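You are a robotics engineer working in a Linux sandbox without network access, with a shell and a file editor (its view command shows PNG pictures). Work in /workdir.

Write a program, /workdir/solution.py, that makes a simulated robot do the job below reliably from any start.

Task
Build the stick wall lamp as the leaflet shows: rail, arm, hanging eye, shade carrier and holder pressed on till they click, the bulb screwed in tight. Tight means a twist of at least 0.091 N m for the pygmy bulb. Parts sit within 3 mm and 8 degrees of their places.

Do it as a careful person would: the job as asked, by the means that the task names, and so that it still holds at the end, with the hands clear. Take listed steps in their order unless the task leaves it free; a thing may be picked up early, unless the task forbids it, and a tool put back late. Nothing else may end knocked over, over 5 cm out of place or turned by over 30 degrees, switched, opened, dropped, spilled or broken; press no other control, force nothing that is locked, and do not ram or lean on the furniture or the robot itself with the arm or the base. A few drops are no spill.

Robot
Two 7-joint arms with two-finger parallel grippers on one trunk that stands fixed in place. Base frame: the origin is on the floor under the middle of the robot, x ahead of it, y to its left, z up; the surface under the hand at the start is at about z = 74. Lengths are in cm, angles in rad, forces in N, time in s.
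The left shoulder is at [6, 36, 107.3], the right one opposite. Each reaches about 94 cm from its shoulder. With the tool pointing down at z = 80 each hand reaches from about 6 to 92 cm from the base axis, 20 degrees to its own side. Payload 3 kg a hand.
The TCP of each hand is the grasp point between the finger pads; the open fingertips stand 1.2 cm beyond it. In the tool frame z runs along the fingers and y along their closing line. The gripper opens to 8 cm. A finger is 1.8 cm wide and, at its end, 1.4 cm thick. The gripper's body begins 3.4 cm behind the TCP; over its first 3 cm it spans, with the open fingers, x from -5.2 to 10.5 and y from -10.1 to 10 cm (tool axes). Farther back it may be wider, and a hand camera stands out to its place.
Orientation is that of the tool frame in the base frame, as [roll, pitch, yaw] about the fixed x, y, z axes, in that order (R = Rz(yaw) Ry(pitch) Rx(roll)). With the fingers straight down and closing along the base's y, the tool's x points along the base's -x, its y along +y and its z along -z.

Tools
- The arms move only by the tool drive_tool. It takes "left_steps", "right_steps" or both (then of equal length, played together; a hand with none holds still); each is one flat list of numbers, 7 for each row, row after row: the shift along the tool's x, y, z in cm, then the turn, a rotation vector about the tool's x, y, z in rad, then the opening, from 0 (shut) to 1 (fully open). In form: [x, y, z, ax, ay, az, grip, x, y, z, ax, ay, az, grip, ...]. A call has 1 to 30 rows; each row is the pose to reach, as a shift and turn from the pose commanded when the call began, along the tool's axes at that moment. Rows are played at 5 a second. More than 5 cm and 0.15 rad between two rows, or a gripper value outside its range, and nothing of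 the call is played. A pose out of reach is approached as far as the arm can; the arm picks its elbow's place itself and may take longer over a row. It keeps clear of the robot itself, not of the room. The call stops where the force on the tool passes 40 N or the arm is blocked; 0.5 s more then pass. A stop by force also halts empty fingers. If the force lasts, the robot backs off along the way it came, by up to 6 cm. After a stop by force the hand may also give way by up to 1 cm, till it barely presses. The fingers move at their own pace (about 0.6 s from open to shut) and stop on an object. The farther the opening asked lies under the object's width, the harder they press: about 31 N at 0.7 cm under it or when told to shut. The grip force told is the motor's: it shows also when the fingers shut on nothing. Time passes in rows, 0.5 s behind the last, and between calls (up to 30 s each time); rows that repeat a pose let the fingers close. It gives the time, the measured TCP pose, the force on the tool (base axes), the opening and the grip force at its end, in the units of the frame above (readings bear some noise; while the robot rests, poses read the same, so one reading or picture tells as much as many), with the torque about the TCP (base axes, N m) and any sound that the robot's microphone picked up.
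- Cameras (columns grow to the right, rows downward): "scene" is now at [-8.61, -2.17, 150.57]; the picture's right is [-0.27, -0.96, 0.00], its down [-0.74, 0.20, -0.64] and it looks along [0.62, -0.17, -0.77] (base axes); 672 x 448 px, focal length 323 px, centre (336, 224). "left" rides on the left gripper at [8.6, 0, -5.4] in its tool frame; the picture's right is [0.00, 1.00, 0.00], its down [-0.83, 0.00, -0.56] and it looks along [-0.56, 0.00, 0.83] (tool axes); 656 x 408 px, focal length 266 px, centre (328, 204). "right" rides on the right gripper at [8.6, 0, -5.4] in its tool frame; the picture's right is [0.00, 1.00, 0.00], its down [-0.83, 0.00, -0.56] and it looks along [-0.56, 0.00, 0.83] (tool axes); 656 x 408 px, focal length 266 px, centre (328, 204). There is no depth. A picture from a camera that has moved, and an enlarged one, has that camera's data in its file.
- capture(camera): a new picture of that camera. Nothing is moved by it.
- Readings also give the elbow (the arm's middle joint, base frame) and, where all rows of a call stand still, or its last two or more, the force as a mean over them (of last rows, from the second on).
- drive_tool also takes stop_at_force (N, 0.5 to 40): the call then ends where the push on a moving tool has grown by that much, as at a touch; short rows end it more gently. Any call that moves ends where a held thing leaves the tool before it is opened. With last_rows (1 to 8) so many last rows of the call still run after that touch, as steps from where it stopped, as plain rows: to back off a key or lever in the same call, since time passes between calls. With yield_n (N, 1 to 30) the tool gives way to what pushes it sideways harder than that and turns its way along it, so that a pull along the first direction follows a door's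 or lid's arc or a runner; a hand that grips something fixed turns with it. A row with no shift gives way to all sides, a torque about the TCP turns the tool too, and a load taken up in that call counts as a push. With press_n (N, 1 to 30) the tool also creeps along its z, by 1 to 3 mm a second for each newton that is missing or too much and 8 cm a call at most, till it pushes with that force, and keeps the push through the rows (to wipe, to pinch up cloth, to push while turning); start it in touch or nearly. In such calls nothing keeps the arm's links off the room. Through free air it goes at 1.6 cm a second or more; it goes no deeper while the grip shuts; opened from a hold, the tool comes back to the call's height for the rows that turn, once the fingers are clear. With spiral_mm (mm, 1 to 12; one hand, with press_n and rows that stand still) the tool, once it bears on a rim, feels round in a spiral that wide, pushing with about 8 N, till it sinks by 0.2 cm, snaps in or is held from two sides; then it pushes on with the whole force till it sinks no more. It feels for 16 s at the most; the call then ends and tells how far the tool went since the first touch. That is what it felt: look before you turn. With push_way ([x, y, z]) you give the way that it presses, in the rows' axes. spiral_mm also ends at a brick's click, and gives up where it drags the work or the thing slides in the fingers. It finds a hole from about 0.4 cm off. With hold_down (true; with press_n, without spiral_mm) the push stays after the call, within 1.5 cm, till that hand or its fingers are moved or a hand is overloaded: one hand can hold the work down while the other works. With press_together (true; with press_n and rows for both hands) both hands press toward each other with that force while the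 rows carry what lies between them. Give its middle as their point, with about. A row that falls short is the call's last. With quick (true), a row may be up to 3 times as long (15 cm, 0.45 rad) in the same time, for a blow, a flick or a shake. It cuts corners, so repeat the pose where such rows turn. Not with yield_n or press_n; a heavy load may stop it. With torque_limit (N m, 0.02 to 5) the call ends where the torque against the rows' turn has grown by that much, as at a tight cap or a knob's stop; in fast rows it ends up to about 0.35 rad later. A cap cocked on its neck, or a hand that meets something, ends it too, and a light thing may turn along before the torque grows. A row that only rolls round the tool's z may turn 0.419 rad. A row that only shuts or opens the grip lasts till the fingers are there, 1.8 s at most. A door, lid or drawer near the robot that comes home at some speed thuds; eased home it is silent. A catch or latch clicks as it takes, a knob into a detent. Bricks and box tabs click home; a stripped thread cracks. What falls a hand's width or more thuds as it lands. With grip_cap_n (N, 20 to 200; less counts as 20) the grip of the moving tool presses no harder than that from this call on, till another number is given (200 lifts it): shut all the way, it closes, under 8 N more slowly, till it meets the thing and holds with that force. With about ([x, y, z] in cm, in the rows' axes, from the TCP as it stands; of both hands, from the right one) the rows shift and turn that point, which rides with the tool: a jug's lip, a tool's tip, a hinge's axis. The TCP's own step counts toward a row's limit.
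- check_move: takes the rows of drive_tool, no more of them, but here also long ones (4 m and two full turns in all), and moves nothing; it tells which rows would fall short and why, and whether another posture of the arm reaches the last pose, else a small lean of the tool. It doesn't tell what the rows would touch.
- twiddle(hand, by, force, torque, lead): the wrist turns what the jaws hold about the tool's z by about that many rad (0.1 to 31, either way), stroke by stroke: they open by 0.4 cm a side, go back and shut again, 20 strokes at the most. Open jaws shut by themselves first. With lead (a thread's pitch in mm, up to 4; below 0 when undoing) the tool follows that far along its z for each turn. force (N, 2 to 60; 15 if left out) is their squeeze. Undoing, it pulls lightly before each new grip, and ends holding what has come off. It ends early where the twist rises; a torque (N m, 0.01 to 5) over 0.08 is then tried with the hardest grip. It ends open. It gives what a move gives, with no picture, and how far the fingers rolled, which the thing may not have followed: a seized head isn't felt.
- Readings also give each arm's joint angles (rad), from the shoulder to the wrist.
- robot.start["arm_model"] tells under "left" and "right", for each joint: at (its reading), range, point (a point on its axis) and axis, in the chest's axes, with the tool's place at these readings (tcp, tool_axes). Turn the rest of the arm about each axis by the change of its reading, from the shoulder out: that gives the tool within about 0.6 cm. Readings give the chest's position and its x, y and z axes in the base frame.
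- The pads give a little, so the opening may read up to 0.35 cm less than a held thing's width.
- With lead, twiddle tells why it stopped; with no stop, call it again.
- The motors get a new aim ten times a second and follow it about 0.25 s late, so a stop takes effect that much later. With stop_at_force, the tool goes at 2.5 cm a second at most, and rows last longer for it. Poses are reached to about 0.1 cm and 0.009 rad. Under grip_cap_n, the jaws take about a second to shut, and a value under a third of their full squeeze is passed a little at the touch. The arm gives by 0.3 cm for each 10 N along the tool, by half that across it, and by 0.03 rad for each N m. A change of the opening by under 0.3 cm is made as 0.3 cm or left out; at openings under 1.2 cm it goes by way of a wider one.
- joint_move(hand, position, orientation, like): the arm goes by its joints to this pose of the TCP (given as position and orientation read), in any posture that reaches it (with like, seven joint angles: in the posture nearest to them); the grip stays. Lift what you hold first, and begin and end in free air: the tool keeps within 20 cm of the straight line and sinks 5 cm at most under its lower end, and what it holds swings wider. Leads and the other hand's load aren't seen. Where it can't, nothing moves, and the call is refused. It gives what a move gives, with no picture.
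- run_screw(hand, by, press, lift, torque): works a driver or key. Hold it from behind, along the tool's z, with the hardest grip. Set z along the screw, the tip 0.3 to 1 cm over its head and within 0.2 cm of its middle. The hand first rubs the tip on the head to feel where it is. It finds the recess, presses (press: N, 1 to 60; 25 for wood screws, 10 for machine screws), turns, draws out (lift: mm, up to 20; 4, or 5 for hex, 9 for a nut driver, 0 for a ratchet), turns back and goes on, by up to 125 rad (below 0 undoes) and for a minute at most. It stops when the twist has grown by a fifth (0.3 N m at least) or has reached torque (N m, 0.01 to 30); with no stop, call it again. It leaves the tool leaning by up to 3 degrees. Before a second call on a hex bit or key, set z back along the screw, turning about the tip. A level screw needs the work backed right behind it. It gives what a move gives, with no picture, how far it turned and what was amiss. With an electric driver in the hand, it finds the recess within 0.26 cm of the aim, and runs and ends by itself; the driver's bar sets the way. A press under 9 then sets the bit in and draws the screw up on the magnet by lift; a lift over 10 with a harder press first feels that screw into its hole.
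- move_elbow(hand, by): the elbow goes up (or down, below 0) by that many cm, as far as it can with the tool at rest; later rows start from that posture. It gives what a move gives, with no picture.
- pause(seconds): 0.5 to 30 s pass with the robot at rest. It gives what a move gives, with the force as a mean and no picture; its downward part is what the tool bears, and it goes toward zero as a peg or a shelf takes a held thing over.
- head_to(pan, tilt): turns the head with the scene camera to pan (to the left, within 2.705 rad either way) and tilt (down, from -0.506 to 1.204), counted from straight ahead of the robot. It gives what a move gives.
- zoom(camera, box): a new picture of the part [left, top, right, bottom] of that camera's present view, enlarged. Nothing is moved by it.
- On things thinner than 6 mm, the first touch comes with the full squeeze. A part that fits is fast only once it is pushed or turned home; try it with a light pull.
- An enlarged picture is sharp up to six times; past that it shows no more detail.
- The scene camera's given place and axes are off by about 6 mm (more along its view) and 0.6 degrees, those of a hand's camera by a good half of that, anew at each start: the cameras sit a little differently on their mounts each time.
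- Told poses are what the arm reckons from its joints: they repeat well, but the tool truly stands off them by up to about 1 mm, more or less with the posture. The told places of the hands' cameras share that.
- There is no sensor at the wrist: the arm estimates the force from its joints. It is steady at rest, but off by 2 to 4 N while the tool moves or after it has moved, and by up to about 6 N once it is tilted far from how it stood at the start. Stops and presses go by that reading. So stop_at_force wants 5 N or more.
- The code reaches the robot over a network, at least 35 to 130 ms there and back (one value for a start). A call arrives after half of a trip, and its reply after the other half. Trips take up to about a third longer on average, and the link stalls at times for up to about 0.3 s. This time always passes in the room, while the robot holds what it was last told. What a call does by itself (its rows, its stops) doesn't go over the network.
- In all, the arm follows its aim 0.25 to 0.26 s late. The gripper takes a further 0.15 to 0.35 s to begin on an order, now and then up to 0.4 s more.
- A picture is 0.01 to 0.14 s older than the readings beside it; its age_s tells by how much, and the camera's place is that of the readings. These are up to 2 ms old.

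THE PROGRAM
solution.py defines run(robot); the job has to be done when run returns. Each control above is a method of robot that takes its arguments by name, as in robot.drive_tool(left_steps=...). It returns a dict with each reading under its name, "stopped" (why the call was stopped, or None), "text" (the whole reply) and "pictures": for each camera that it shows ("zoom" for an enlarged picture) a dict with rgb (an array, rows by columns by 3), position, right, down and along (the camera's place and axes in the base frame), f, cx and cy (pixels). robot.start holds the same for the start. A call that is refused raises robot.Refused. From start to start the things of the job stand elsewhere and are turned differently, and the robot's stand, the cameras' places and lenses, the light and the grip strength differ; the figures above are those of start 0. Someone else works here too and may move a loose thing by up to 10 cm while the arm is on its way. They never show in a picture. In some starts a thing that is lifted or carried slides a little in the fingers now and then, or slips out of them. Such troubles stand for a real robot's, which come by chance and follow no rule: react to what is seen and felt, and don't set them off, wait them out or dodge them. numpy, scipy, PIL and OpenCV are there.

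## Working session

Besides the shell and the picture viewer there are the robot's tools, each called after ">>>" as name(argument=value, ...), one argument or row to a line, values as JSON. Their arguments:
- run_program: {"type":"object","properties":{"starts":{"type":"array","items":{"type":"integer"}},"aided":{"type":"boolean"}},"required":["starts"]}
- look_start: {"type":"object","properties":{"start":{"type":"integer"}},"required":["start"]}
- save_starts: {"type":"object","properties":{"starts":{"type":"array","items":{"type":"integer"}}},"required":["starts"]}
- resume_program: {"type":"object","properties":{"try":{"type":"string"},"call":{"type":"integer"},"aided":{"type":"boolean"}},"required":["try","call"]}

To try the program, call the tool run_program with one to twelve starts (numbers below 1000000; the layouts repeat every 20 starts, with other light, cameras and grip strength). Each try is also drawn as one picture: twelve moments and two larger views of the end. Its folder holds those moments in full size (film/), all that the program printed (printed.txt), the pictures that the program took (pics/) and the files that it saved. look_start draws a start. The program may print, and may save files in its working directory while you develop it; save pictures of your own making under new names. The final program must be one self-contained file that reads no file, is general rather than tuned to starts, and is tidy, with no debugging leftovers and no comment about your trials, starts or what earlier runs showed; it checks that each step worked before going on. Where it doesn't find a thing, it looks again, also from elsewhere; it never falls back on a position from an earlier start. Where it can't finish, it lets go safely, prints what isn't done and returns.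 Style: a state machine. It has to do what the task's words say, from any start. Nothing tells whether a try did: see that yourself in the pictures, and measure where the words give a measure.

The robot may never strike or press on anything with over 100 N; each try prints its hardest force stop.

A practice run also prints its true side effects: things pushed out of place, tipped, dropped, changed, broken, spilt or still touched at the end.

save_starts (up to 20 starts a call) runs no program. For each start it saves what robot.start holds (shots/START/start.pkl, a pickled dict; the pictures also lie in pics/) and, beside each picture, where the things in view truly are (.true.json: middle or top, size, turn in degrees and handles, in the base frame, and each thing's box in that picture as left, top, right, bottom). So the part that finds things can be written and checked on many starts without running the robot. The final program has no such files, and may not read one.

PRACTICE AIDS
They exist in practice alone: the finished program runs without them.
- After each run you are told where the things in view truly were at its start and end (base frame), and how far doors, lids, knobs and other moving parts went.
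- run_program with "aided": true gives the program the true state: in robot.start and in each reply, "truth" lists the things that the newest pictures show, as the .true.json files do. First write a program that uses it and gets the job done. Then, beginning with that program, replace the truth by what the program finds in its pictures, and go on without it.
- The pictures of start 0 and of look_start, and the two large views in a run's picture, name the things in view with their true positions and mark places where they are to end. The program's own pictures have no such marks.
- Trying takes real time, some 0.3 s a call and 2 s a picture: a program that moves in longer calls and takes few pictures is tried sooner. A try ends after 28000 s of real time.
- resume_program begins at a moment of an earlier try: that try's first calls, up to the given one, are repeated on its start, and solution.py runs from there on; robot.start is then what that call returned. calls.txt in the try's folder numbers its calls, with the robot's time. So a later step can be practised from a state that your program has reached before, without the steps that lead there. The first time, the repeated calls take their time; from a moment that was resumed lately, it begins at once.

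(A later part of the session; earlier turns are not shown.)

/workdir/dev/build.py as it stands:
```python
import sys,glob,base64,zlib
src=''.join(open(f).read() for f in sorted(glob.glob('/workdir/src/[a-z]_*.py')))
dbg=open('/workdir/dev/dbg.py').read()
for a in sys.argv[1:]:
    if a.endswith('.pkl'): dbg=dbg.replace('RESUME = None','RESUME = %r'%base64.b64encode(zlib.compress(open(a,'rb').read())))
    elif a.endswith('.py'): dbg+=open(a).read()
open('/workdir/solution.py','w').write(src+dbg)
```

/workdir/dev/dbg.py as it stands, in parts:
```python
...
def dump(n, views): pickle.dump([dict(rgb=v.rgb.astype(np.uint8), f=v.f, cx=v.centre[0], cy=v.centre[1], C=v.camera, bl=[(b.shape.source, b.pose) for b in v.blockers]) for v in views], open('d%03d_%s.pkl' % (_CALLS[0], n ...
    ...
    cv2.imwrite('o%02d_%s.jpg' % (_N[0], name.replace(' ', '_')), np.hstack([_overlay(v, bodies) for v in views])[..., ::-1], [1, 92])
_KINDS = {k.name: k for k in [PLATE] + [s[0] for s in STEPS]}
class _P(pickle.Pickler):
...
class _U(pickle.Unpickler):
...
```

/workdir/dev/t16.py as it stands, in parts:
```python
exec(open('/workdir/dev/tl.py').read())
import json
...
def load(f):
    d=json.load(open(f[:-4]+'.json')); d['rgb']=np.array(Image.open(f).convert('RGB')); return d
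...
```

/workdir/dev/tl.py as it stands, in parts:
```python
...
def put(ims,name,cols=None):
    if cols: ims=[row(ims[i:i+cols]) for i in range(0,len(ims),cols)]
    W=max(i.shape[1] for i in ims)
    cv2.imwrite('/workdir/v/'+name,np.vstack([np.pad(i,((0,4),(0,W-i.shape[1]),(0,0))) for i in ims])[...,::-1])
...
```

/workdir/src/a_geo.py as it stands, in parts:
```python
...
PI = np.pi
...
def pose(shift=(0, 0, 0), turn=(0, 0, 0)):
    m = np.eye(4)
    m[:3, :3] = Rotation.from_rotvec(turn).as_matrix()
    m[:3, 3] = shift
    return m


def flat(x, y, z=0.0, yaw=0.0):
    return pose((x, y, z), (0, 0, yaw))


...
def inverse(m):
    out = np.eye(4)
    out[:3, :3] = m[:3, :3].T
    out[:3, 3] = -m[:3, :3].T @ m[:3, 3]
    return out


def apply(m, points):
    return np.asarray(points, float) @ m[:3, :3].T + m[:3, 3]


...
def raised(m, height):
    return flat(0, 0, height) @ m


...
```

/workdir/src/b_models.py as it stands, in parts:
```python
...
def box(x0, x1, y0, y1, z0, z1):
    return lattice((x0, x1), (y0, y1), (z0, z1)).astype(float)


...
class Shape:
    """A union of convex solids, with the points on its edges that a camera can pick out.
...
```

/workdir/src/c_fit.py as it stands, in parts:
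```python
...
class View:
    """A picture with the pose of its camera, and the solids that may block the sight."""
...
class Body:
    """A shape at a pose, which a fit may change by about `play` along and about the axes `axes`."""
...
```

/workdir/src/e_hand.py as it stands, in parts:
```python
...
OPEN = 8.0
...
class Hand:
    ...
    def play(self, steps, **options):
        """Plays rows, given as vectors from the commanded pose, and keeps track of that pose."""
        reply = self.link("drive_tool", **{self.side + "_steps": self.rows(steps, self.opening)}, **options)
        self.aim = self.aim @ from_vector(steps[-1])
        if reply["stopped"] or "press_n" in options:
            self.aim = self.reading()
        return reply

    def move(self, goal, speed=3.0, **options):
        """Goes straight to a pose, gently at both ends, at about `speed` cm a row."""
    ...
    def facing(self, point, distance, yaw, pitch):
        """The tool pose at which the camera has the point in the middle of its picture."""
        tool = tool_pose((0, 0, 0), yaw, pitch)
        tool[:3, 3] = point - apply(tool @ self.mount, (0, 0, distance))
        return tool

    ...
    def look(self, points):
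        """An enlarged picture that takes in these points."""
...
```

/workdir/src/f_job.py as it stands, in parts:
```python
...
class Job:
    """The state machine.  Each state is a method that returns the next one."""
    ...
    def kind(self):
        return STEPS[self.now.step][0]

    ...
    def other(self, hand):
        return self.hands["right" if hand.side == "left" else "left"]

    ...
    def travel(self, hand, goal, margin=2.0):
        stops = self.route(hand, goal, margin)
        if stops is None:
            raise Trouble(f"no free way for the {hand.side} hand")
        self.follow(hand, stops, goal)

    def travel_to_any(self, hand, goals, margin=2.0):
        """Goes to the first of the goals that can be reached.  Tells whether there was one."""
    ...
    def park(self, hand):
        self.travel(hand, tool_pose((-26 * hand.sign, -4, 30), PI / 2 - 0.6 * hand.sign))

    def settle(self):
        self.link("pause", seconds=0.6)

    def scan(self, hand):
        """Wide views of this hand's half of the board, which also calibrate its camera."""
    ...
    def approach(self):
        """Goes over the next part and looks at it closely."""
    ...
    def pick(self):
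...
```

View /workdir/runs/027_start2/film.png

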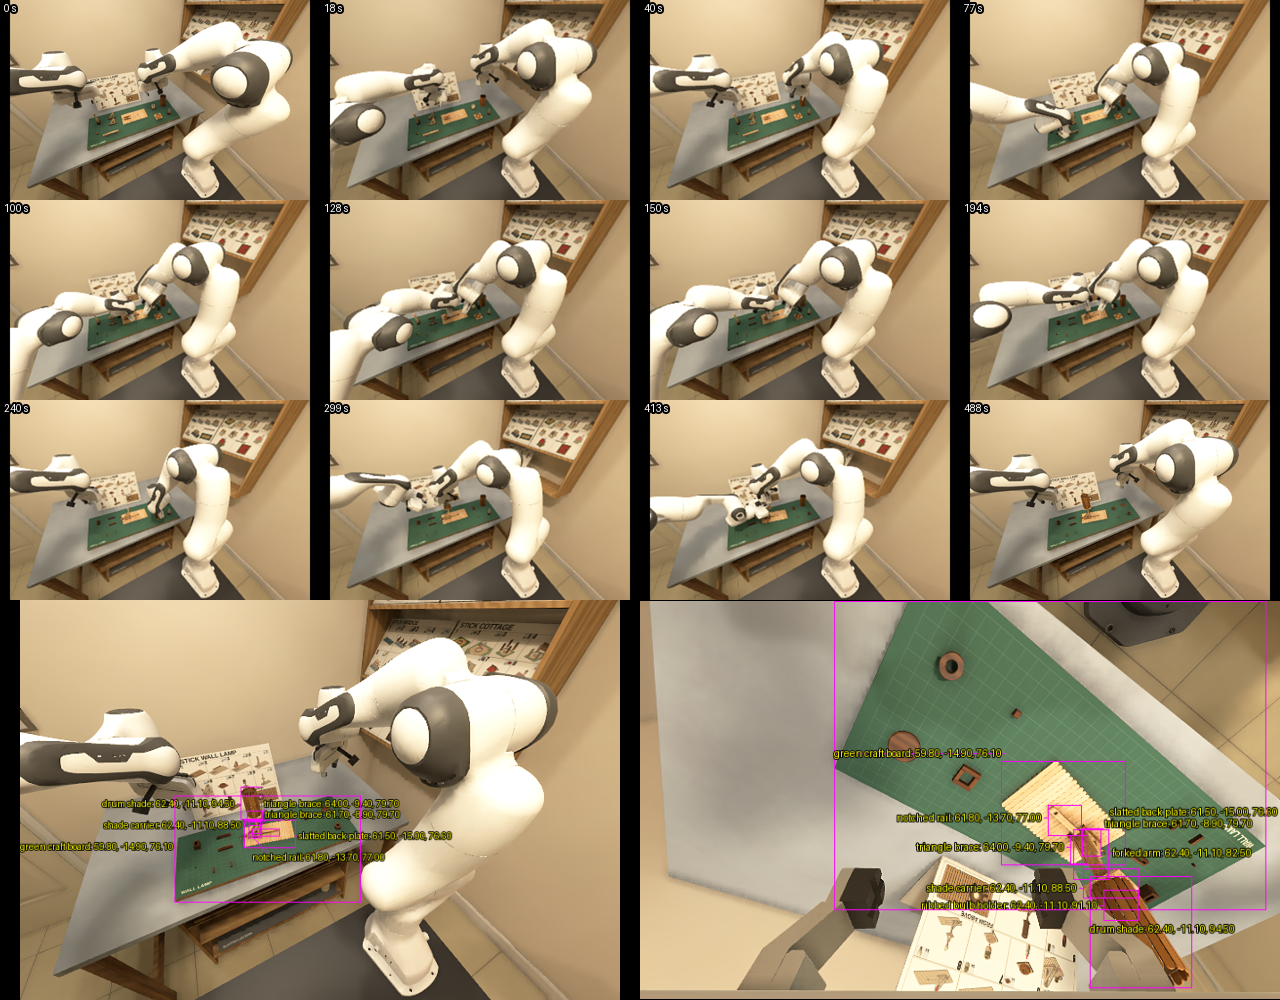

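```bash
cd /workdir; for r in 027_start1 027_start3 026_start5 027_start6; do echo "== $r"; grep -v '^ *$' runs/$r/printed.txt | cut -c1-220 | tail -14 | head -12; tail -4 runs/$r/calls.txt | cut -c1-200; done; python3 - <<'E'
import json,glob
d=json.load(open(glob.glob('/workdir/shots/0/pics/*scene*.true.json')[0]))
print(json.dumps(d)[:3500])
E
```

```text
== 027_start1
gap 0.33 at [ 0.039 -0.022  0.022  0.001 -0.004  0.001]
   stopped stopped in row 4 (left hand): the held thing left the tool; the commanded pose is now the measured one
Traceback (most recent call last):
  File "solution.py", line 937, in follow
    hand.go(stop)
    ~~~~~~~^^^^^^
  File "solution.py", line 1357, in _go
    try: return _go0(self, goal, *a, **k)
                ~~~~^^^^^^^^^^^^^^^^^^^^^
  File "solution.py", line 782, in go
    raise Trouble(f"the {self.side} hand was stopped: {stopped}")
<run_path>.Trouble: the left hand was stopped: stopped in row 4 (left hand): the held thing left the tool; the commanded pose is now the measured one
84 118.0 s drive_tool
85 119.4 s drive_tool
86 121.0 s drive_tool
87 122.6 s drive_tool
== 027_start3
   heard thud
   stopped stopped in row 6 (right hand): the held thing left the tool; the commanded pose is now the measured one
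Traceback (most recent call last):
  File "solution.py", line 937, in follow
    hand.go(stop)
    ~~~~~~~^^^^^^
  File "solution.py", line 1357, in _go
    try: return _go0(self, goal, *a, **k)
                ~~~~^^^^^^^^^^^^^^^^^^^^^
  File "solution.py", line 782, in go
    raise Trouble(f"the {self.side} hand was stopped: {stopped}")
<run_path>.Trouble: the right hand was stopped: stopped in row 6 (right hand): the held thing left the tool; the commanded pose is now the measured one
222 288.1 s drive_tool
223 289.6 s drive_tool
224 291.4 s drive_tool
225 293.1 s drive_tool
== 026_start5
gap 2.92 at [-0.042  0.016  0.022  0.    -0.002  0.003]
   stopped stopped in row 5 (right hand): the held thing left the tool; the commanded pose is now the measured one
Traceback (most recent call last):
  File "solution.py", line 939, in travel
    hand.go(stop)
    ~~~~~~~^^^^^^
  File "solution.py", line 1320, in _go
    try: return _go0(self, goal, *a, **k)
                ~~~~^^^^^^^^^^^^^^^^^^^^^
  File "solution.py", line 781, in go
    raise Trouble(f"the {self.side} hand was stopped: {stopped}")
<run_path>.Trouble: the right hand was stopped: stopped in row 5 (right hand): the held thing left the tool; the commanded pose is now the measured one
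214 292.2 s drive_tool
215 293.5 s drive_tool
216 295.1 s drive_tool
217 296.7 s drive_tool
== 027_start6
gap 5.62 at [ 0.005 -0.009  0.013  0.002 -0.002 -0.   ]
   stopped stopped in row 5 (right hand): the held thing left the tool; the commanded pose is now the measured one
Traceback (most recent call last):
  File "solution.py", line 937, in follow
    hand.go(stop)
    ~~~~~~~^^^^^^
  File "solution.py", line 1357, in _go
    try: return _go0(self, goal, *a, **k)
                ~~~~^^^^^^^^^^^^^^^^^^^^^
  File "solution.py", line 782, in go
    raise Trouble(f"the {self.side} hand was stopped: {stopped}")
<run_path>.Trouble: the right hand was stopped: stopped in row 5 (right hand): the held thing left the tool; the commanded pose is now the measured one
301 465.7 s drive_tool
302 467.5 s drive_tool
303 469.0 s drive_tool
304 470.8 s drive_tool
{"time_s": 0.0, "things": [{"name": "slatted back plate", "centre": [52.9, -13.6, 76.6], "size": [21.3, 11.3, 1.5], "yaw": -92.0, "tilt": 0, "foot_top_z": [75.9, 77.4], "box": [281, 203, 358, 244]}, {"name": "triangle brace", "centre": [52.2, 5.0, 79.1], "size": [5.0, 0.4, 6.5], "yaw": -92.0, "tilt": 0, "foot_top_z": [75.9, 82.4], "box": [247, 222, 265, 238]}, {"name": "triangle brace", "centre": [59.1, 4.7, 79.1], "size": [5.0, 0.4, 6.5], "yaw": -92.0, "tilt": 0, "foot_top_z": [75.9, 82.4], "box": [246, 204, 263, 220]}, {"name": "drum shade", "centre": [55.1, -43.2, 81.6], "size": [5.6, 5.6, 11.4], "yaw": -92.0, "tilt": 0, "foot_top_z": [75.9, 87.3], "box": [399, 166, 424, 206]}, {"name": "notched rail", "centre": [43.2, 7.4, 77.2], "size": [11.4, 1.0, 1.0], "yaw": -92.0, "tilt": 0, "foot_top_z": [76.7, 77.6], "box": [228, 256, 272, 269]}, {"name": "forked arm", "centre": [58.1, 15.2, 81.8], "size": [1.0, 1.9, 11.8], "yaw":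 -92.0, "tilt": 0, "foot_top_z": [75.9, 87.7], "box": [205, 200, 219, 228]}, {"name": "hanging eye", "centre": [47.7, 17.9, 76.5], "size": [3.7, 2.0, 1.2], "yaw": -92.0, "tilt": 0, "foot_top_z": [75.9, 77.1], "box": [204, 255, 217, 264]}, {"name": "shade carrier", "centre": [42.6, -32.1, 77.2], "size": [5.8, 5.8, 2.6], "yaw": -92.0, "tilt": 0, "foot_top_z": [75.9, 78.5], "box": [377, 224, 403, 244]}, {"name": "ribbed bulb holder", "centre": [54.5, -32.7, 78.1], "size": [3.0, 3.0, 4.3], "yaw": -92.0, "tilt": 0, "foot_top_z": [76.0, 80.3], "box": [372, 194, 383, 208]}, {"name": "pygmy bulb", "centre": [42.1, -42.6, 79.1], "size": [2.6, 2.6, 6.4], "yaw": -92.0, "tilt": 0, "foot_top_z": [75.9, 82.3], "box": [422, 214, 432, 228]}, {"name": "green craft board", "centre": [50.9, -13.5, 76.1], "size": [74.0, 30.0, 4.3], "yaw": -92.0, "tilt": 0, "foot_top_z": [74.0, 78.3], "box": [186, 179, 458, 302]}, {"name": "stick wall lamp leaflet", "centre": [81.0, -12.3, 87.3], "size": [42.0, 19.3, 26.5], "yaw": -89.0, "tilt": 0, "foot_top_z": [74.0, 100.5], "box": [214, 81, 362, 199]}]}
```

```bash
cd /workdir; cat > dev/x4.py <<'E'

def _exp(self):
    now = self.now
    rng = np.random.default_rng(int(abs(self.hands['left'].board[0, 3]) * 1000))
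    self.post_watcher = lambda w: None
    fallen = []
    spots = {-1: [(-24, -2), (-13, -5), (-11.5, 5), (-4, -2), (-22, 9), (-16, -10)], 1: [(24, -1), (12, 3), (5, 4), (13, -7), (22, 9)]}
    for s in spots.values(): rng.shuffle(s)
    for step in (3, 0, 1, 2, 4, 8, 7, 6, 5):
        now.step = step
        try:
            hand = None
            Job.approach(self); hand = self.worker
            Job.pick(self)
            x, y = np.array(spots[-hand.sign].pop()) + rng.uniform(-1, 1, 2)
            at = hand.tool @ hand.load.pose
            goal = flat(x - at[0, 3], y - at[1, 3], rng.uniform(-1, 2)) @ hand.tool
            goal = goal @ pose(turn=rng.normal(0, 0.12, 3))
            for up in range(8):
                try: self.travel(hand, raised(goal, up), 1.0); break
                except Trouble as t:
                    if 'no free' not in str(t): raise
            hand.opening = min(OPEN, hand.gap + 1.5)
            hand.play(np.outer(np.arange(1, 5), np.r_[rng.normal(0, 0.5, 2), -0.3, 0, 0, 0]))
        except Trouble as t: print('trouble', t)
        if hand:
            hand.load = None; hand.move(raised(hand.tool, 10))
        fallen.append(self.kind.name)
    views = []
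    for hand in self.hands.values():
        self.park(self.other(hand)); views += self.scan(hand)
    dump('wide', views)
    for h in self.hands.values(): self.park(h)
    T = {}
    for cam in ('scene', 'left', 'right'):
        for t in self.link('capture', camera=cam)['truth']: T[(t['name'], round(t['centre'][0]), round(t['centre'][1]))] = t
    meta = []
    for side in ('left', 'right'):
        hand = self.hands[side]; self.park(self.other(hand))
        for t in T.values():
            if any(w in t['name'] for w in ('board', 'leaflet', 'plate')): continue
            p = apply(inverse(hand.board), t['centre'])
            if (p[0] < 0) != (side == 'left'): continue
            views = []
            for turn, pitch in ((0, 0), (0.9, 0.1), (-0.5, 0.6), (-1.5, 0.0)):
                goals = (hand.facing(p, 29, PI / 2 + turn * share * hand.sign, pitch - less) for less, share in ((0, 1), (0.2, 1), (0.2, 0.7), (0.4, 1), (0.4, 0.7), (-0.2, 1), (-0.2, 0.7)))
                try:
                    if not self.travel_to_any(hand, goals): continue
                except Trouble as e: print(e); continue
                self.settle()
                r = np.linalg.norm(t['size']) / 2 + 1.0
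                views.append(hand.look(p + box(-r, r, -r, r, 0, 0) * 0.85))
            dump('near', views); meta.append((_CALLS[0], t, p))
            print(t['name'], p, t['yaw'], t['tilt'], t['foot_top_z'], len(views))
    with open('meta.pkl', 'wb') as fh: _P(fh).dump((meta, now, {s: h.board for s, h in self.hands.items()}))
_survey0 = Job.survey
def _s(self):
    _survey0(self); _exp(self)
Job.survey = _s
E
python3 dev/build.py dev/x4.py; python3 - <<'E'
import pickle
d=pickle.load(open('/workdir/shots/0/start.pkl','rb'))
import pprint; pprint.pprint(d['arm_model'],width=200); print([k for k in d])
E
```

```text
{'left': {'at': [0.21712, 0.10577, 0.11397, 1.85127, -0.01292, 1.1856, 0.3358],
          'axis': [[0.0, 0.0, -1.0], [0.2154, 0.9765, 0.0], [-0.103, 0.0227, -0.9944], [0.3244, 0.9458, -0.012], [-0.875, 0.3049, 0.376], [0.3291, 0.9443, 0.0], [0.0003, -0.0001, 1.0]],
          'point': [[6.0, 36.0, 0.0], [6.0, 36.0, 0.0], [9.26, 35.28, 31.42], [17.01, 32.61, 30.56], [53.58, 19.98, 23.77], [53.58, 19.98, 23.77], [61.88, 17.09, 13.06]],
          'range': [[-2.86234, 2.86234], [-1.72788, 1.72788], [-2.86234, 2.86234], [0.10472, 3.03687], [-2.86234, 2.86234], [-0.57596, 3.12414], [-3.64774, 2.07694]],
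          'slides': [False, False, False, False, False, False, False],
          'tcp': [61.88, 17.09, 3.06],
          'tool_axes': [[-1.0, -0.0006, 0.0003], [-0.0006, 1.0, 0.0001], [-0.0003, 0.0001, -1.0]]},
 'right': {'at': [-0.02897, -0.10996, 0.01117, 2.1389, 0.00017, 1.11335, -0.01745],
           'axis': [[0.0, 0.0, 1.0], [0.029, 0.9996, 0.0], [-0.1097, 0.0032, 0.994], [0.018, 0.9998, -0.0012], [0.8967, -0.0166, -0.4423], [0.0181, 0.9998, -0.001], [-0.0008, -0.001, -1.0]],
           'point': [[6.0, -36.0, 0.0], [6.0, -36.0, 0.0], [2.53, -35.9, 31.41], [10.73, -36.05, 32.31], [48.82, -36.74, 22.73], [48.82, -36.74, 22.73], [57.61, -36.91, 12.02]],
           'range': [[-2.86234, 2.86234], [-1.72788, 1.72788], [-2.86234, 2.86234], [0.10472, 3.03687], [-2.86234, 2.86234], [-0.57596, 3.12414], [-3.64774, 2.07694]],
           'slides': [False, False, False, False, False, False, False],
           'tcp': [57.6, -36.92, 2.02],
           'tool_axes': [[-1.0, 0.0006, 0.0008], [0.0006, 1.0, -0.001], [-0.0008, -0.001, -1.0]]}}
['stopped', 'text', 't', 'left_position', 'left_orientation', 'left_force', 'left_torque', 'left_finger_gap', 'left_grasp_force', 'left_joint angles', 'left_elbow', 'right_position', 'right_orientation', 'right_force', 'right_torque', 'right_finger_gap', 'right_grasp_force', 'right_joint angles', 'right_elbow', 'chest position', 'chest axes', 'head pan, tilt', 'pictures', 'arm_model']
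```

>>> run_program(
  starts=[21,22,23,24,25,26],
  aided=true,
)

```text
start 21: the program ran to its end; ended at 515 s after 396 calls; force stops 1, the hardest at 40 N; side effects: none; picture: runs/028_start21/film.png
truly, at the start (base frame, cm): slatted back plate middle [51.9, -6.7, 76.6], turned -91.0 degrees; triangle brace middle [50.8, 11.8, 79.1], turned -91.0 degrees; triangle brace middle [57.8, 11.7, 79.1], turned -91.0 degrees; drum shade middle [54.8, -36.3, 81.6], turned -91.0 degrees; notched rail middle [41.8, 14.0, 77.2], turned -91.0 degrees; forked arm middle [56.5, 22.2, 81.8], turned -91.0 degrees; hanging eye middle [46.1, 24.6, 76.5], turned -91.0 degrees; shade carrier middle [42.0, -25.5, 77.2], turned -91.0 degrees; ribbed bulb holder middle [54.0, -25.8, 78.1], turned -91.0 degrees; pygmy bulb middle [41.8, -36.0, 79.1], turned -91.0 degrees; stick wall lamp leaflet middle [80.4, -11.6, 87.3], turned -99.0 degrees; green craft board middle [49.9, -6.7, 76.1], turned -91.0 degrees
truly, at the end (base frame, cm): slatted back plate middle [51.9, -6.7, 76.6], turned -91.0 degrees; triangle brace middle [47.5, -3.7, 79.7], turned -88.0 degrees; triangle brace middle [58.4, 16.0, 79.1], turned -77.0 degrees; drum shade middle [43.2, -19.1, 81.6], turned -86.0 degrees; notched rail middle [54.2, 4.3, 77.2], turned -78.0 degrees; forked arm middle [56.8, 5.8, 76.4], turned 53.0 degrees; hanging eye middle [39.6, 9.8, 77.0], turned -101.0 degrees; shade carrier middle [42.0, -25.5, 77.2], turned -91.0 degrees; ribbed bulb holder middle [63.3, -29.1, 77.4], turned -97.0 degrees; pygmy bulb middle [55.2, -21.5, 77.0], turned 141.0 degrees; green craft board middle [49.9, -6.7, 76.1], turned -91.0 degrees; stick wall lamp leaflet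 middle [80.4, -11.6, 87.3], turned -99.0 degrees
 N (the readings are from after the stop); the commanded pose is now the measured one
calib left 4 [49.936 -6.571 75.749  0.001  0.005 -1.592] [-0.313  0.209  0.152 -0.002 -0.006  0.009] 1.4298861380959311
calib right 4 [49.954 -6.619 76.036 -0.     0.001 -1.592] [-0.207 -0.292 -0.392 -0.006  0.004  0.009] 1.5632935661493692
triangle brace [-2.835 -2.506  3.934] -88.0 0 [76.5, 83.0] 4
triangle brace [-22.757   7.979   3.28 ] -77.0 0 [75.9, 82.4] 4
notched rail [-10.964   4.031   1.417] -78.0 3 [76.5, 77.9] 4
forked arm [-12.515   6.6     0.617] 53.0 90 [75.9, 76.8] 4
hanging eye [-16.155 -10.681   1.162] -101.0 17 [75.9, 78.1] 4
drum shade [12.619 -6.488  5.568] -86.0 0 [75.9, 87.3] 4
shade carrier [19.046 -7.547  1.172] -91.0 0 [75.9, 78.5] 4
ribbed bulb holder [22.188 13.825  1.39 ] -97.0 90 [75.7, 79.1] 4
pygmy bulb [14.764  5.564  0.979] 141.0 81 [75.0, 79.1] 4
--------------------------------------------------------------------------------------------------------------------------------------------------------------------------------------------------------------------------------------------------------------------------------------------------------------------------------------------------------------------------------------------------------------------------------------------------------------------------------------------------------------------------------------------------------------------------------------------------------------------------------------------------------------------------------------------------------------------------------------------------------------------------------------------------------------------------------------------------------------------------------------------------------------------------------------------------------------------------------------------------------------------------------------------------------------------------------------------------------------------------------------------------------------------------------------------------------------------------------------------------------------------------------------------------------------------------------------------------------------------------------------------------------------------------------------------------------------------------------------------------------------------------------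--------------------------------------------------------------------------------------------------------------------------------
real time 498 cpu 25

start 22: the program ran to its end; ended at 499 s after 395 calls; force stops 1, the hardest at 44 N; side effects: none; picture: runs/028_start22/film.png
truly, at the start (base frame, cm): slatted back plate middle [61.8, -15.0, 76.6], turned -93.0 degrees; triangle brace middle [61.4, 3.5, 79.1], turned -93.0 degrees; triangle brace middle [68.4, 3.1, 79.1], turned -93.0 degrees; drum shade middle [63.5, -44.7, 81.6], turned -93.0 degrees; notched rail middle [52.5, 6.1, 77.2], turned -93.0 degrees; forked arm middle [67.5, 13.7, 81.8], turned -93.0 degrees; hanging eye middle [57.2, 16.5, 76.5], turned -93.0 degrees; shade carrier middle [51.1, -33.4, 77.2], turned -93.0 degrees; ribbed bulb holder middle [63.1, -34.1, 78.1], turned -93.0 degrees; pygmy bulb middle [50.5, -43.9, 79.1], turned -93.0 degrees; green craft board middle [59.8, -14.9, 76.1], turned -93.0 degrees
truly, at the end (base frame, cm): slatted back plate middle [61.8, -15.0, 76.6], turned -93.0 degrees; triangle brace middle [53.9, -10.1, 76.4], turned -102.0 degrees; triangle brace middle [69.2, -0.9, 78.4], turned 78.0 degrees; drum shade middle [50.4, -25.9, 81.6], turned -89.0 degrees; notched rail middle [55.3, -1.5, 76.4], turned -100.0 degrees; forked arm middle [65.0, 2.7, 76.4], turned 90.0 degrees; hanging eye middle [49.8, 2.4, 76.5], turned -76.0 degrees; shade carrier middle [51.1, -33.4, 77.2], turned -94.0 degrees; ribbed bulb holder middle [68.7, -20.9, 77.4], turned -89.0 degrees; pygmy bulb middle [59.9, -37.8, 77.0], turned 163.0 degrees; green craft board middle [59.8, -14.9, 76.1], turned -93.0 degrees
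: the arm is stretched; short by 1.7 cm and 0.367 rad; no clear posture reaches the last pose from here; it does with the tool turned by [-0.209, -0.489, 0.0] rad about the base axes)
triangle brace [-14.629   8.518   2.389] 78.0 90 [75.9, 80.9] 4
notched rail [-13.23   -5.323   0.379] -100.0 0 [75.9, 76.8] 4
   check row 2, 3 (row 2: the arm is stretched; short by 2.5 cm and 0.454 rad; no clear posture reaches the last pose from here; it does with the tool turned by [-0.279, -0.436, 0.0] rad about the base axes)
forked arm [-17.981   4.12    0.385] 90.0 90 [75.9, 76.8] 4
hanging eye [-16.807 -11.038   0.474] -76.0 0 [75.9, 77.1] 4
drum shade [11.486 -8.705  5.651] -89.0 0 [75.9, 87.3] 4
shade carrier [18.93  -7.549  1.252] -94.0 0 [75.9, 78.5] 4
ribbed bulb holder [5.398 9.27  1.483] -89.0 92 [75.8, 79.0] 4
pygmy bulb [22.795  1.499  1.067] 163.0 81 [74.7, 79.3] 4
----------------------------------------------------------------------------------------------------------------------------------------------------------------------------------------------------------------------------------------------------------------------------------------------------------------------------------------------------------------------------------------------------------------------------------------------------------------------------------------------------------------------------------------------------------------------------------------------------------------------------------------------------------------------------------------------------------------------------------------------------------------------------------------------------------------------------------------------------------------------------------------------------------------------------------------------------------------------------------------------------------------------------------------------------------------------------------------------------------------------------------------------------------------------------------------------------------------------------------------------------------------------------------------------------------------------------------------------------------------------------------------------------------------------------------------------------------------------------------------------------------------------------------------------------------------------------------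------------------------------------------------------------------------------
real time 439 cpu 24

start 23: the program ran to its end; ended at 502 s after 390 calls; force stops 0; side effects: none; picture: runs/028_start23/film.png
truly, at the start (base frame, cm): slatted back plate middle [51.6, -8.2, 76.6], turned -94.0 degrees; triangle brace middle [51.4, 10.4, 79.1], turned -94.0 degrees; triangle brace middle [58.3, 9.9, 79.1], turned -94.0 degrees; drum shade middle [53.2, -37.9, 81.6], turned -94.0 degrees; notched rail middle [42.5, 12.9, 77.2], turned -94.0 degrees; forked arm middle [57.5, 20.5, 81.8], turned -94.0 degrees; shade carrier middle [40.9, -26.5, 77.2], turned -94.0 degrees; ribbed bulb holder middle [52.9, -27.3, 78.1], turned -94.0 degrees; pygmy bulb middle [40.2, -37.0, 79.1], turned -94.0 degrees; stick wall lamp leaflet middle [82.9, -1.1, 87.3], turned -77.0 degrees; green craft board middle [49.6, -8.1, 76.1], turned -94.0 degrees
truly, at the end (base frame, cm): slatted back plate middle [52.0, -7.2, 76.6], turned -93.0 degrees; triangle brace middle [47.0, -3.7, 79.7], turned -91.0 degrees; triangle brace middle [53.6, 4.6, 77.1], turned -100.0 degrees; drum shade middle [58.4, -23.1, 78.7], turned 86.0 degrees; notched rail middle [51.7, 17.4, 76.4], turned -75.0 degrees; forked arm middle [61.0, 13.7, 81.8], turned -84.0 degrees; hanging eye middle [47.2, 23.4, 76.5], turned -94.0 degrees; shade carrier middle [42.2, -28.7, 77.5], turned -90.0 degrees; ribbed bulb holder middle [42.8, -34.1, 77.4], turned -65.0 degrees; pygmy bulb middle [50.4, -11.7, 77.7], turned -110.0 degrees; green craft board middle [49.7, -8.1, 76.1], turned -94.0 degrees; stick wall lamp leaflet middle [82.9, -1.1, 87.3], turned -77.0 degrees
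    -1.587] 0.7767903168299644
gap 5.68 at [-0.016 -0.008  0.075 -0.002  0.     0.001]
calib left 4 [49.742 -7.91  75.872  0.001  0.001 -1.636] [ 0.274 -0.019 -0.276  0.001 -0.002 -0.001] 0.6887938060739187
calib right 4 [49.67  -7.993 75.988  0.001  0.    -1.637] [-0.021  0.017 -0.225  0.002  0.002  0.002] 0.5618381881600107
triangle brace [-4.027 -3.009  3.824] -91.0 0 [76.5, 83.0] 4
triangle brace [-12.735   3.04    1.216] -100.0 80 [75.9, 78.3] 4
notched rail [-25.384   0.315   0.503] -75.0 0 [75.9, 76.8] 4
forked arm [-22.3     9.834   5.908] -84.0 0 [75.9, 87.7] 4
hanging eye [-31.08   -4.565   0.597] -94.0 0 [75.9, 77.1] 4
drum shade [14.496  9.71   2.715] 86.0 90 [74.7, 82.8] 4
shade carrier [21.154 -6.086  1.526] -90.0 33 [74.8, 80.2] 4
ribbed bulb holder [26.503 -5.13   1.428] -65.0 92 [75.8, 79.0] 4
pygmy bulb [3.65  0.974 1.713] -110.0 81 [75.6, 79.7] 4
----------------------------------------------------------------------------------------------------------------------------------------------------------------------------------------------------------------------------------------------------------------------------------------------------------------------------------------------------------------------------------------------------------------------------------------------------------------------------------------------------------------------------------------------------------------------------------------------------------------------------------------------------------------------------------------------------------------------------------------------------------------------------------------------------------------------------------------------------------------------------------------------------------------------------------------------------------------------------------------------------------------------------------------------------------------------------------------------------------------------------------------------------------------------------------------------------------------------------------------------------------------------------------------------------------------------------------------------------------------------------------------------------------------------------------------------------------------------------------------------------------------------------------------------------------------------------------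------------------------------------------------------------------------------
real time 487 cpu 26

start 24: the program ran to its end; ended at 514 s after 395 calls; force stops 0; side effects: none; picture: runs/028_start24/film.png
truly, at the start (base frame, cm): slatted back plate middle [56.2, -0.6, 76.6], turned -92.0 degrees; triangle brace middle [55.3, 18.0, 79.1], turned -92.0 degrees; triangle brace middle [62.3, 17.7, 79.1], turned -92.0 degrees; drum shade middle [58.7, -30.2, 81.6], turned -92.0 degrees; notched rail middle [46.4, 20.3, 77.2], turned -92.0 degrees; forked arm middle [61.1, 28.3, 81.8], turned -92.0 degrees; hanging eye middle [50.7, 30.9, 76.5], turned -92.0 degrees; shade carrier middle [46.0, -19.2, 77.2], turned -92.0 degrees; ribbed bulb holder middle [58.0, -19.6, 78.1], turned -92.0 degrees; pygmy bulb middle [45.7, -29.7, 79.1], turned -92.0 degrees; green craft board middle [54.2, -0.5, 76.1], turned -92.0 degrees; stick wall lamp leaflet middle [85.5, 3.2, 87.3], turned -84.0 degrees
truly, at the end (base frame, cm): slatted back plate middle [56.8, 2.4, 76.6], turned -90.0 degrees; triangle brace middle [48.4, 21.2, 76.1], turned -59.0 degrees; triangle brace middle [57.8, 6.7, 77.4], turned -26.0 degrees; drum shade middle [59.3, -13.8, 78.8], turned -60.0 degrees; notched rail middle [49.1, 11.2, 76.4], turned -85.0 degrees; forked arm middle [44.1, 10.8, 76.4], turned 101.0 degrees; hanging eye middle [52.0, 7.2, 77.1], turned -100.0 degrees; shade carrier middle [57.7, -6.6, 77.8], turned -89.0 degrees; ribbed bulb holder middle [58.1, -19.7, 78.1], turned -92.0 degrees; pygmy bulb middle [45.9, -13.4, 77.1], turned -23.0 degrees; green craft board middle [54.2, -0.5, 76.1], turned -92.0 degrees
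CHANGE call 166 pygmy bulb [45.9, -13.4, 77.1] -23.0 81 was [46.4, -13.6, 77.1] -23.0 81
calib left 4 [54.197 -0.393 75.885  0.002  0.    -1.604] [-0.038 -0.266  0.038  0.005 -0.005  0.003] 0.8300184785541824
calib right 4 [54.176 -0.468 75.93   0.001 -0.    -1.605] [-0.138 -0.016  0.535 -0.004  0.005  0.002] 1.3363729364767851
triangle brace [-21.391  -6.503   0.193] -59.0 90 [75.9, 76.3] 4
triangle brace [-7.209  3.369  1.502] -26.0 86 [76.5, 78.4] 4
notched rail [-11.42   -5.475   0.505] -85.0 90 [75.9, 76.9] 4
forked arm [-10.856 -10.459   0.511] 101.0 90 [75.9, 76.8] 4
hanging eye [-7.518 -2.444  1.207] -100.0 0 [76.5, 77.7] 4
drum shade [13.149  5.575  2.876] -60.0 90 [75.6, 81.9] 4
shade carrier [6.008 3.732 1.871] -89.0 0 [76.5, 79.1] 4
ribbed bulb holder [19.087  4.575  2.182] -92.0 0 [76.0, 80.3] 4
pygmy bulb [13.204 -7.832  1.188] -23.0 81 [74.8, 79.3] 4
----------------------------------------------------------------------------------------------------------------------------------------------------------------------------------------------------------------------------------------------------------------------------------------------------------------------------------------------------------------------------------------------------------------------------------------------------------------------------------------------------------------------------------------------------------------------------------------------------------------------------------------------------------------------------------------------------------------------------------------------------------------------------------------------------------------------------------------------------------------------------------------------------------------------------------------------------------------------------------------------------------------------------------------------------------------------------------------------------------------------------------------------------------------------------------------------------------------------------------------------------------------------------------------------------------------------------------------------------------------------------------------------------------------------------------------------------------------------------------------------------------------------------------------------------------------------------------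------------------------------------------------------------------------------
real time 448 cpu 24

start 25: the program ran to its end; ended at 523 s after 399 calls; force stops 0; side effects: none; picture: runs/028_start25/film.png
truly, at the start (base frame, cm): slatted back plate middle [56.9, -8.8, 76.6], turned -93.0 degrees; triangle brace middle [56.3, 9.7, 79.1], turned -93.0 degrees; triangle brace middle [63.3, 9.4, 79.1], turned -93.0 degrees; drum shade middle [58.8, -38.5, 81.6], turned -93.0 degrees; notched rail middle [47.5, 12.2, 77.2], turned -93.0 degrees; forked arm middle [62.4, 19.9, 81.8], turned -93.0 degrees; hanging eye middle [52.0, 22.7, 76.5], turned -93.0 degrees; shade carrier middle [46.4, -27.3, 77.2], turned -93.0 degrees; ribbed bulb holder middle [58.4, -27.9, 78.1], turned -93.0 degrees; pygmy bulb middle [45.8, -37.8, 79.1], turned -93.0 degrees; green craft board middle [54.9, -8.7, 76.1], turned -93.0 degrees; stick wall lamp leaflet middle [86.9, -1.9, 87.3], turned -85.0 degrees
truly, at the end (base frame, cm): slatted back plate middle [56.8, -8.8, 76.6], turned -93.0 degrees; triangle brace middle [42.4, 4.6, 76.1], turned -30.0 degrees; triangle brace middle [52.2, 0.4, 76.8], turned -179.0 degrees; drum shade middle [54.4, -31.6, 81.6], turned -117.0 degrees; notched rail middle [55.1, 15.5, 76.4], turned -105.0 degrees; forked arm middle [69.4, 17.4, 76.4], turned -29.0 degrees; hanging eye middle [54.5, -1.9, 77.1], turned -84.0 degrees; shade carrier middle [56.9, -21.3, 77.5], turned -104.0 degrees; ribbed bulb holder middle [66.4, -31.8, 77.4], turned -109.0 degrees; pygmy bulb middle [46.9, -20.8, 77.1], turned -47.0 degrees; green craft board middle [54.8, -8.7, 76.1], turned -93.0 degrees
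 call 167 pygmy bulb [46.9, -20.8, 77.1] -47.0 81 was [46.4, -22.9, 79.1] -91.0 1
calib left 4 [54.649 -8.789 75.958 -0.002  0.001 -1.625] [ 0.063  0.095  0.171  0.003  0.004 -0.001] 0.6381787300561484
calib right 4 [54.832 -8.76  75.965 -0.002  0.001 -1.626] [ 0.475  0.    -0.598  0.002  0.009 -0.003] 1.5050044304406414
triangle brace [-12.702 -12.96    0.128] -30.0 90 [75.9, 76.3] 4
triangle brace [-9.041 -2.947  0.842] -179.0 84 [75.9, 77.6] 4
notched rail [-24.277  -0.873   0.454] -105.0 0 [75.9, 76.8] 4
forked arm [-26.953  13.302   0.478] -29.0 90 [75.9, 76.8] 4
hanging eye [-6.87  -0.526  1.145] -84.0 0 [76.5, 77.7] 4
drum shade [22.832  0.83   5.623] -117.0 0 [75.9, 87.3] 4
shade carrier [12.406  2.76   1.533] -104.0 32 [74.8, 80.2] 4
ribbed bulb holder [22.361 12.83   1.446] -109.0 90 [75.4, 79.4] 4
pygmy bulb [12.463 -7.251  1.113] -47.0 81 [75.0, 79.1] 4
----------------------------------------------------------------------------------------------------------------------------------------------------------------------------------------------------------------------------------------------------------------------------------------------------------------------------------------------------------------------------------------------------------------------------------------------------------------------------------------------------------------------------------------------------------------------------------------------------------------------------------------------------------------------------------------------------------------------------------------------------------------------------------------------------------------------------------------------------------------------------------------------------------------------------------------------------------------------------------------------------------------------------------------------------------------------------------------------------------------------------------------------------------------------------------------------------------------------------------------------------------------------------------------------------------------------------------------------------------------------------------------------------------------------------------------------------------------------------------------------------------------------------------------------------------------------------------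------------------------------------------------------------------------------
real time 525 cpu 26

start 26: the program ran to its end; ended at 509 s after 392 calls; force stops 1, the hardest at 40 N; side effects: none; picture: runs/028_start26/film.png
truly, at the start (base frame, cm): slatted back plate middle [46.4, -12.6, 76.6], turned -91.0 degrees; triangle brace middle [45.1, 5.9, 79.1], turned -91.0 degrees; triangle brace middle [52.1, 5.8, 79.1], turned -91.0 degrees; drum shade middle [49.6, -42.1, 81.6], turned -91.0 degrees; notched rail middle [36.1, 8.0, 77.2], turned -91.0 degrees; forked arm middle [50.7, 16.4, 81.8], turned -91.0 degrees; hanging eye middle [40.2, 18.7, 76.5], turned -91.0 degrees; shade carrier middle [36.7, -31.5, 77.2], turned -91.0 degrees; ribbed bulb holder middle [48.7, -31.6, 78.1], turned -91.0 degrees; pygmy bulb middle [36.6, -42.0, 79.1], turned -91.0 degrees; stick wall lamp leaflet middle [73.3, -22.5, 87.3], turned -86.0 degrees; green craft board middle [44.4, -12.6, 76.1], turned -91.0 degrees
truly, at the end (base frame, cm): slatted back plate middle [46.4, -12.6, 76.6], turned -91.0 degrees; triangle brace middle [55.1, 2.2, 78.4], turned 92.0 degrees; triangle brace middle [45.0, 13.4, 79.1], turned -111.0 degrees; drum shade middle [53.1, -35.0, 81.6], turned -101.0 degrees; notched rail middle [42.1, -8.6, 77.6], turned -80.0 degrees; forked arm middle [43.9, -6.0, 77.5], turned -1.0 degrees; hanging eye middle [34.6, 7.8, 76.5], turned -94.0 degrees; shade carrier middle [49.4, -18.0, 77.8], turned -101.0 degrees; ribbed bulb holder middle [48.7, -31.6, 78.1], turned -90.0 degrees; pygmy bulb middle [43.3, -36.0, 79.1], turned -94.0 degrees; green craft board middle [44.4, -12.6, 76.1], turned -91.0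 degrees; stick wall lamp leaflet middle [73.3, -22.5, 87.3], turned -86.0 degrees
.57 ] 0.8275493467857973
gap 5.69 at [-0.04  -0.055 -0.085  0.002  0.003 -0.   ]
calib left 4 [ 44.503 -12.526  75.895   0.002   0.002  -1.58 ] [-0.034  0.152  0.151 -0.002 -0.     0.   ] 0.5372513957073604
calib right 4 [ 44.413 -12.509  75.985   0.      0.002  -1.581] [ 0.185  0.066  0.486 -0.001 -0.003  0.005] 1.214488585093983
triangle brace [-14.827  10.462   2.472] 92.0 90 [75.9, 80.9] 4
triangle brace [-25.937   0.261   3.138] -111.0 0 [75.9, 82.4] 4
notched rail [-3.908 -2.439  1.693] -80.0 23 [76.5, 78.8] 4
forked arm [-6.524 -0.663  1.587] -1.0 85 [76.3, 78.6] 4
hanging eye [-20.237 -10.087   0.547] -94.0 0 [75.9, 77.1] 4
drum shade [22.395  8.905  5.657] -101.0 0 [75.9, 87.3] 4
shade carrier [5.438 5.04  1.828] -101.0 0 [76.5, 79.1] 4
ribbed bulb holder [19.044  4.475  2.148] -90.0 0 [76.0, 80.3] 4
pygmy bulb [23.496 -0.882  3.149] -94.0 0 [75.9, 82.3] 4
-----------------------------------------------------------------------------------------------------------------------------------------------------------------------------------------------------------------------------------------------------------------------------------------------------------------------------------------------------------------------------------------------------------------------------------------------------------------------------------------------------------------------------------------------------------------------------------------------------------------------------------------------------------------------------------------------------------------------------------------------------------------------------------------------------------------------------------------------------------------------------------------------------------------------------------------------------------------------------------------------------------------------------------------------------------------------------------------------------------------------------------------------------------------------------------------------------------------------------------------------------------------------------------------------------------------------------------------------------------------------------------------------------------------------------------------------------------------------------------------------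-----------------------------------------------------------------------------------------------------------------------------------------------------------------
real time 487 cpu 25
```

```bash
cd /workdir; for s in 21 22 23 24 26; do echo == $s; grep -E 'trouble|stopped|CHANGE.*plate|=====' runs/028_start$s/printed.txt | cut -c1-190; done
cat > dev/fl.py <<'E'
exec(open('/workdir/dev/tl.py').read())
_d=open('/workdir/dev/dbg.py').read()
import pickle
exec(_d[_d.index('_KINDS ='):_d.index('_TRUE =')])
def log(*a): print(*a)
def views_of(f):
    return [View(d,d['C'],[Body(Shape(*s),p) for s,p in d['bl']]) for d in pickle.load(open(f,'rb'))]
def meta(run):
    _U.seen={}
    return _U(open(glob.glob(run+'/meta.pkl')[0],'rb')).load()
E
cat > dev/t17.py <<'E'
exec(open('/workdir/dev/fl.py').read())
for s in sys.argv[1:]:
    run='/workdir/runs/028_start'+s
    M,now,B=meta(run); ims=[]
    for c,t,p in M:
        V=views_of(run+'/d%03d_near.pkl'%c)
        ims+=[cv2.resize(v.rgb.astype(np.uint8)[::-1,::-1],None,fx=0.4,fy=0.4,interpolation=cv2.INTER_AREA) for v in V[0:3:2]]
    put(ims,'a%s.png'%s,6)
E
python3 dev/t17.py 22 23 24 25
```

```text
== 21
===== arm 50.5
===== rail 84.5
===== brace 105.2
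===== brace 123.2
===== hanging eye 141.4
===== shade 161.4
===== bulb 187.5
===== holder 208.2
===== shade carrier 229.0
   stopped stopped in row 10 (right hand): the force on the tool passed its limit at 40 N (the readings are from after the stop); the commanded pose is now the measured one
trouble the right hand was stopped: stopped in row 10 (right hand): the force on the tool passed its limit at 40 N (the readings are from after the stop); the commanded pose is now the measu
== 22
===== arm 52.2
===== rail 86.5
===== brace 104.5
===== brace 121.6
===== hanging eye 139.8
===== shade 158.2
===== bulb 180.9
===== holder 200.9
===== shade carrier 219.6
   stopped stopped in row 2 (right hand): the force on the tool passed its limit at 44 N (the readings are from after the stop); the commanded pose is now the measured one
trouble the right hand was stopped: stopped in row 2 (right hand): the force on the tool passed its limit at 44 N (the readings are from after the stop); the commanded pose is now the measur
== 23
===== arm 49.9
===== rail 83.1
===== brace 102.3
===== brace 119.0
===== hanging eye 136.2
trouble the fingers met something at the hanging eye
===== shade 148.9
===== bulb 174.0
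   CHANGE call 133 slatted back plate [52.0, -7.2, 76.6] -93.0 0 was [51.6, -8.2, 76.6] -94.0 0
===== holder 196.0
===== shade carrier 214.0
== 24
===== arm 50.7
===== rail 84.8
===== brace 103.4
===== brace 121.2
===== hanging eye 138.7
===== shade 158.2
===== bulb 183.7
===== holder 205.1
trouble the fingers met something at the holder
===== shade carrier 216.8
   CHANGE call 165 slatted back plate [56.8, 2.4, 76.6] -90.0 0 was [56.2, -0.6, 76.6] -92.0 0
== 26
===== arm 51.9
===== rail 88.3
===== brace 106.3
===== brace 123.8
===== hanging eye 142.5
===== shade 162.8
===== bulb 187.1
===== holder 207.1
   stopped stopped in row 6 (right hand): the force on the tool passed its limit at 40 N (the readings are from after the stop); the commanded pose is now the measured one
trouble the right hand was stopped: stopped in row 6 (right hand): the force on the tool passed its limit at 40 N (the readings are from after the stop); the commanded pose is now the measur
===== shade carrier 212.4
```

View /workdir/v/a24.png

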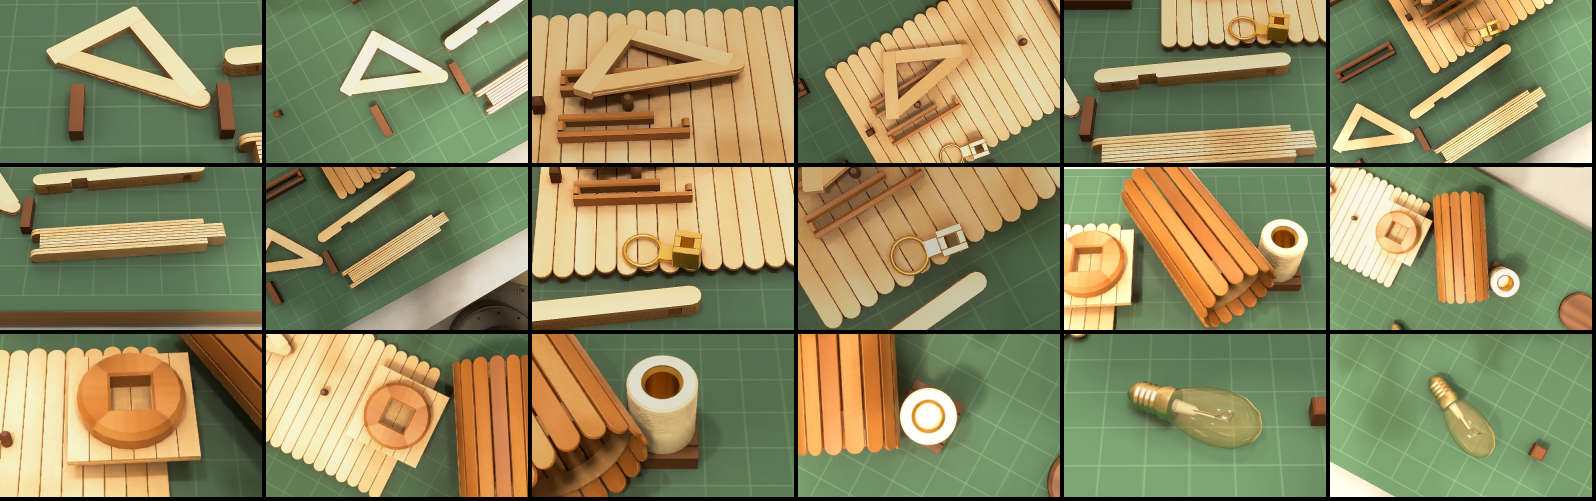

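View /workdir/v/a23.png

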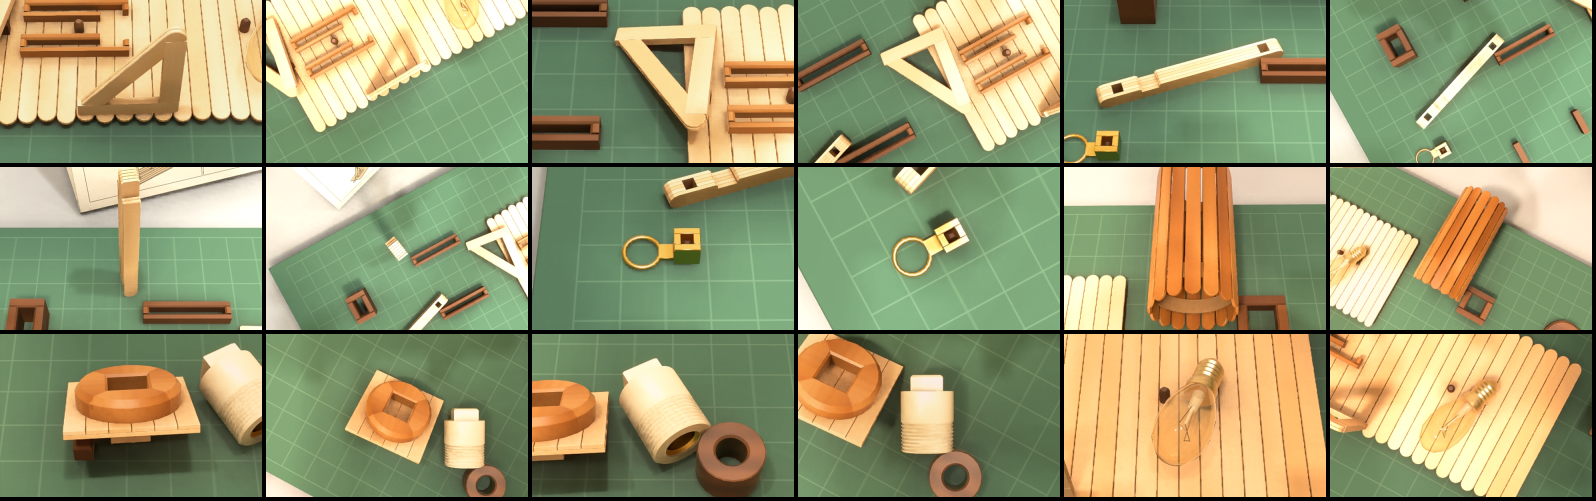

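```bash
cd /workdir; cat > dev/t18.py <<'E'
exec(open('/workdir/dev/fl.py').read())
ims=[]
for s,name,idx in (('24','bulb',(0,2)),('23','shade',(0,1)),('24','shade',(1,3)),('25','shade',(2,)),('23','carrier',(3,))):
    run='/workdir/runs/028_start'+s
    M,now,B=meta(run)
    for c,t,p in M:
        if t['name'].endswith(name):
            V=views_of(run+'/d%03d_near.pkl'%c)
            ims+=[np.ascontiguousarray(V[i].rgb.astype(np.uint8)[::-1,::-1]) for i in idx]
put([cv2.resize(i,None,fx=.62,fy=.62,interpolation=cv2.INTER_AREA) for i in ims],'a.png',4)
E
python3 dev/t18.py
```

```text
(no output)
```

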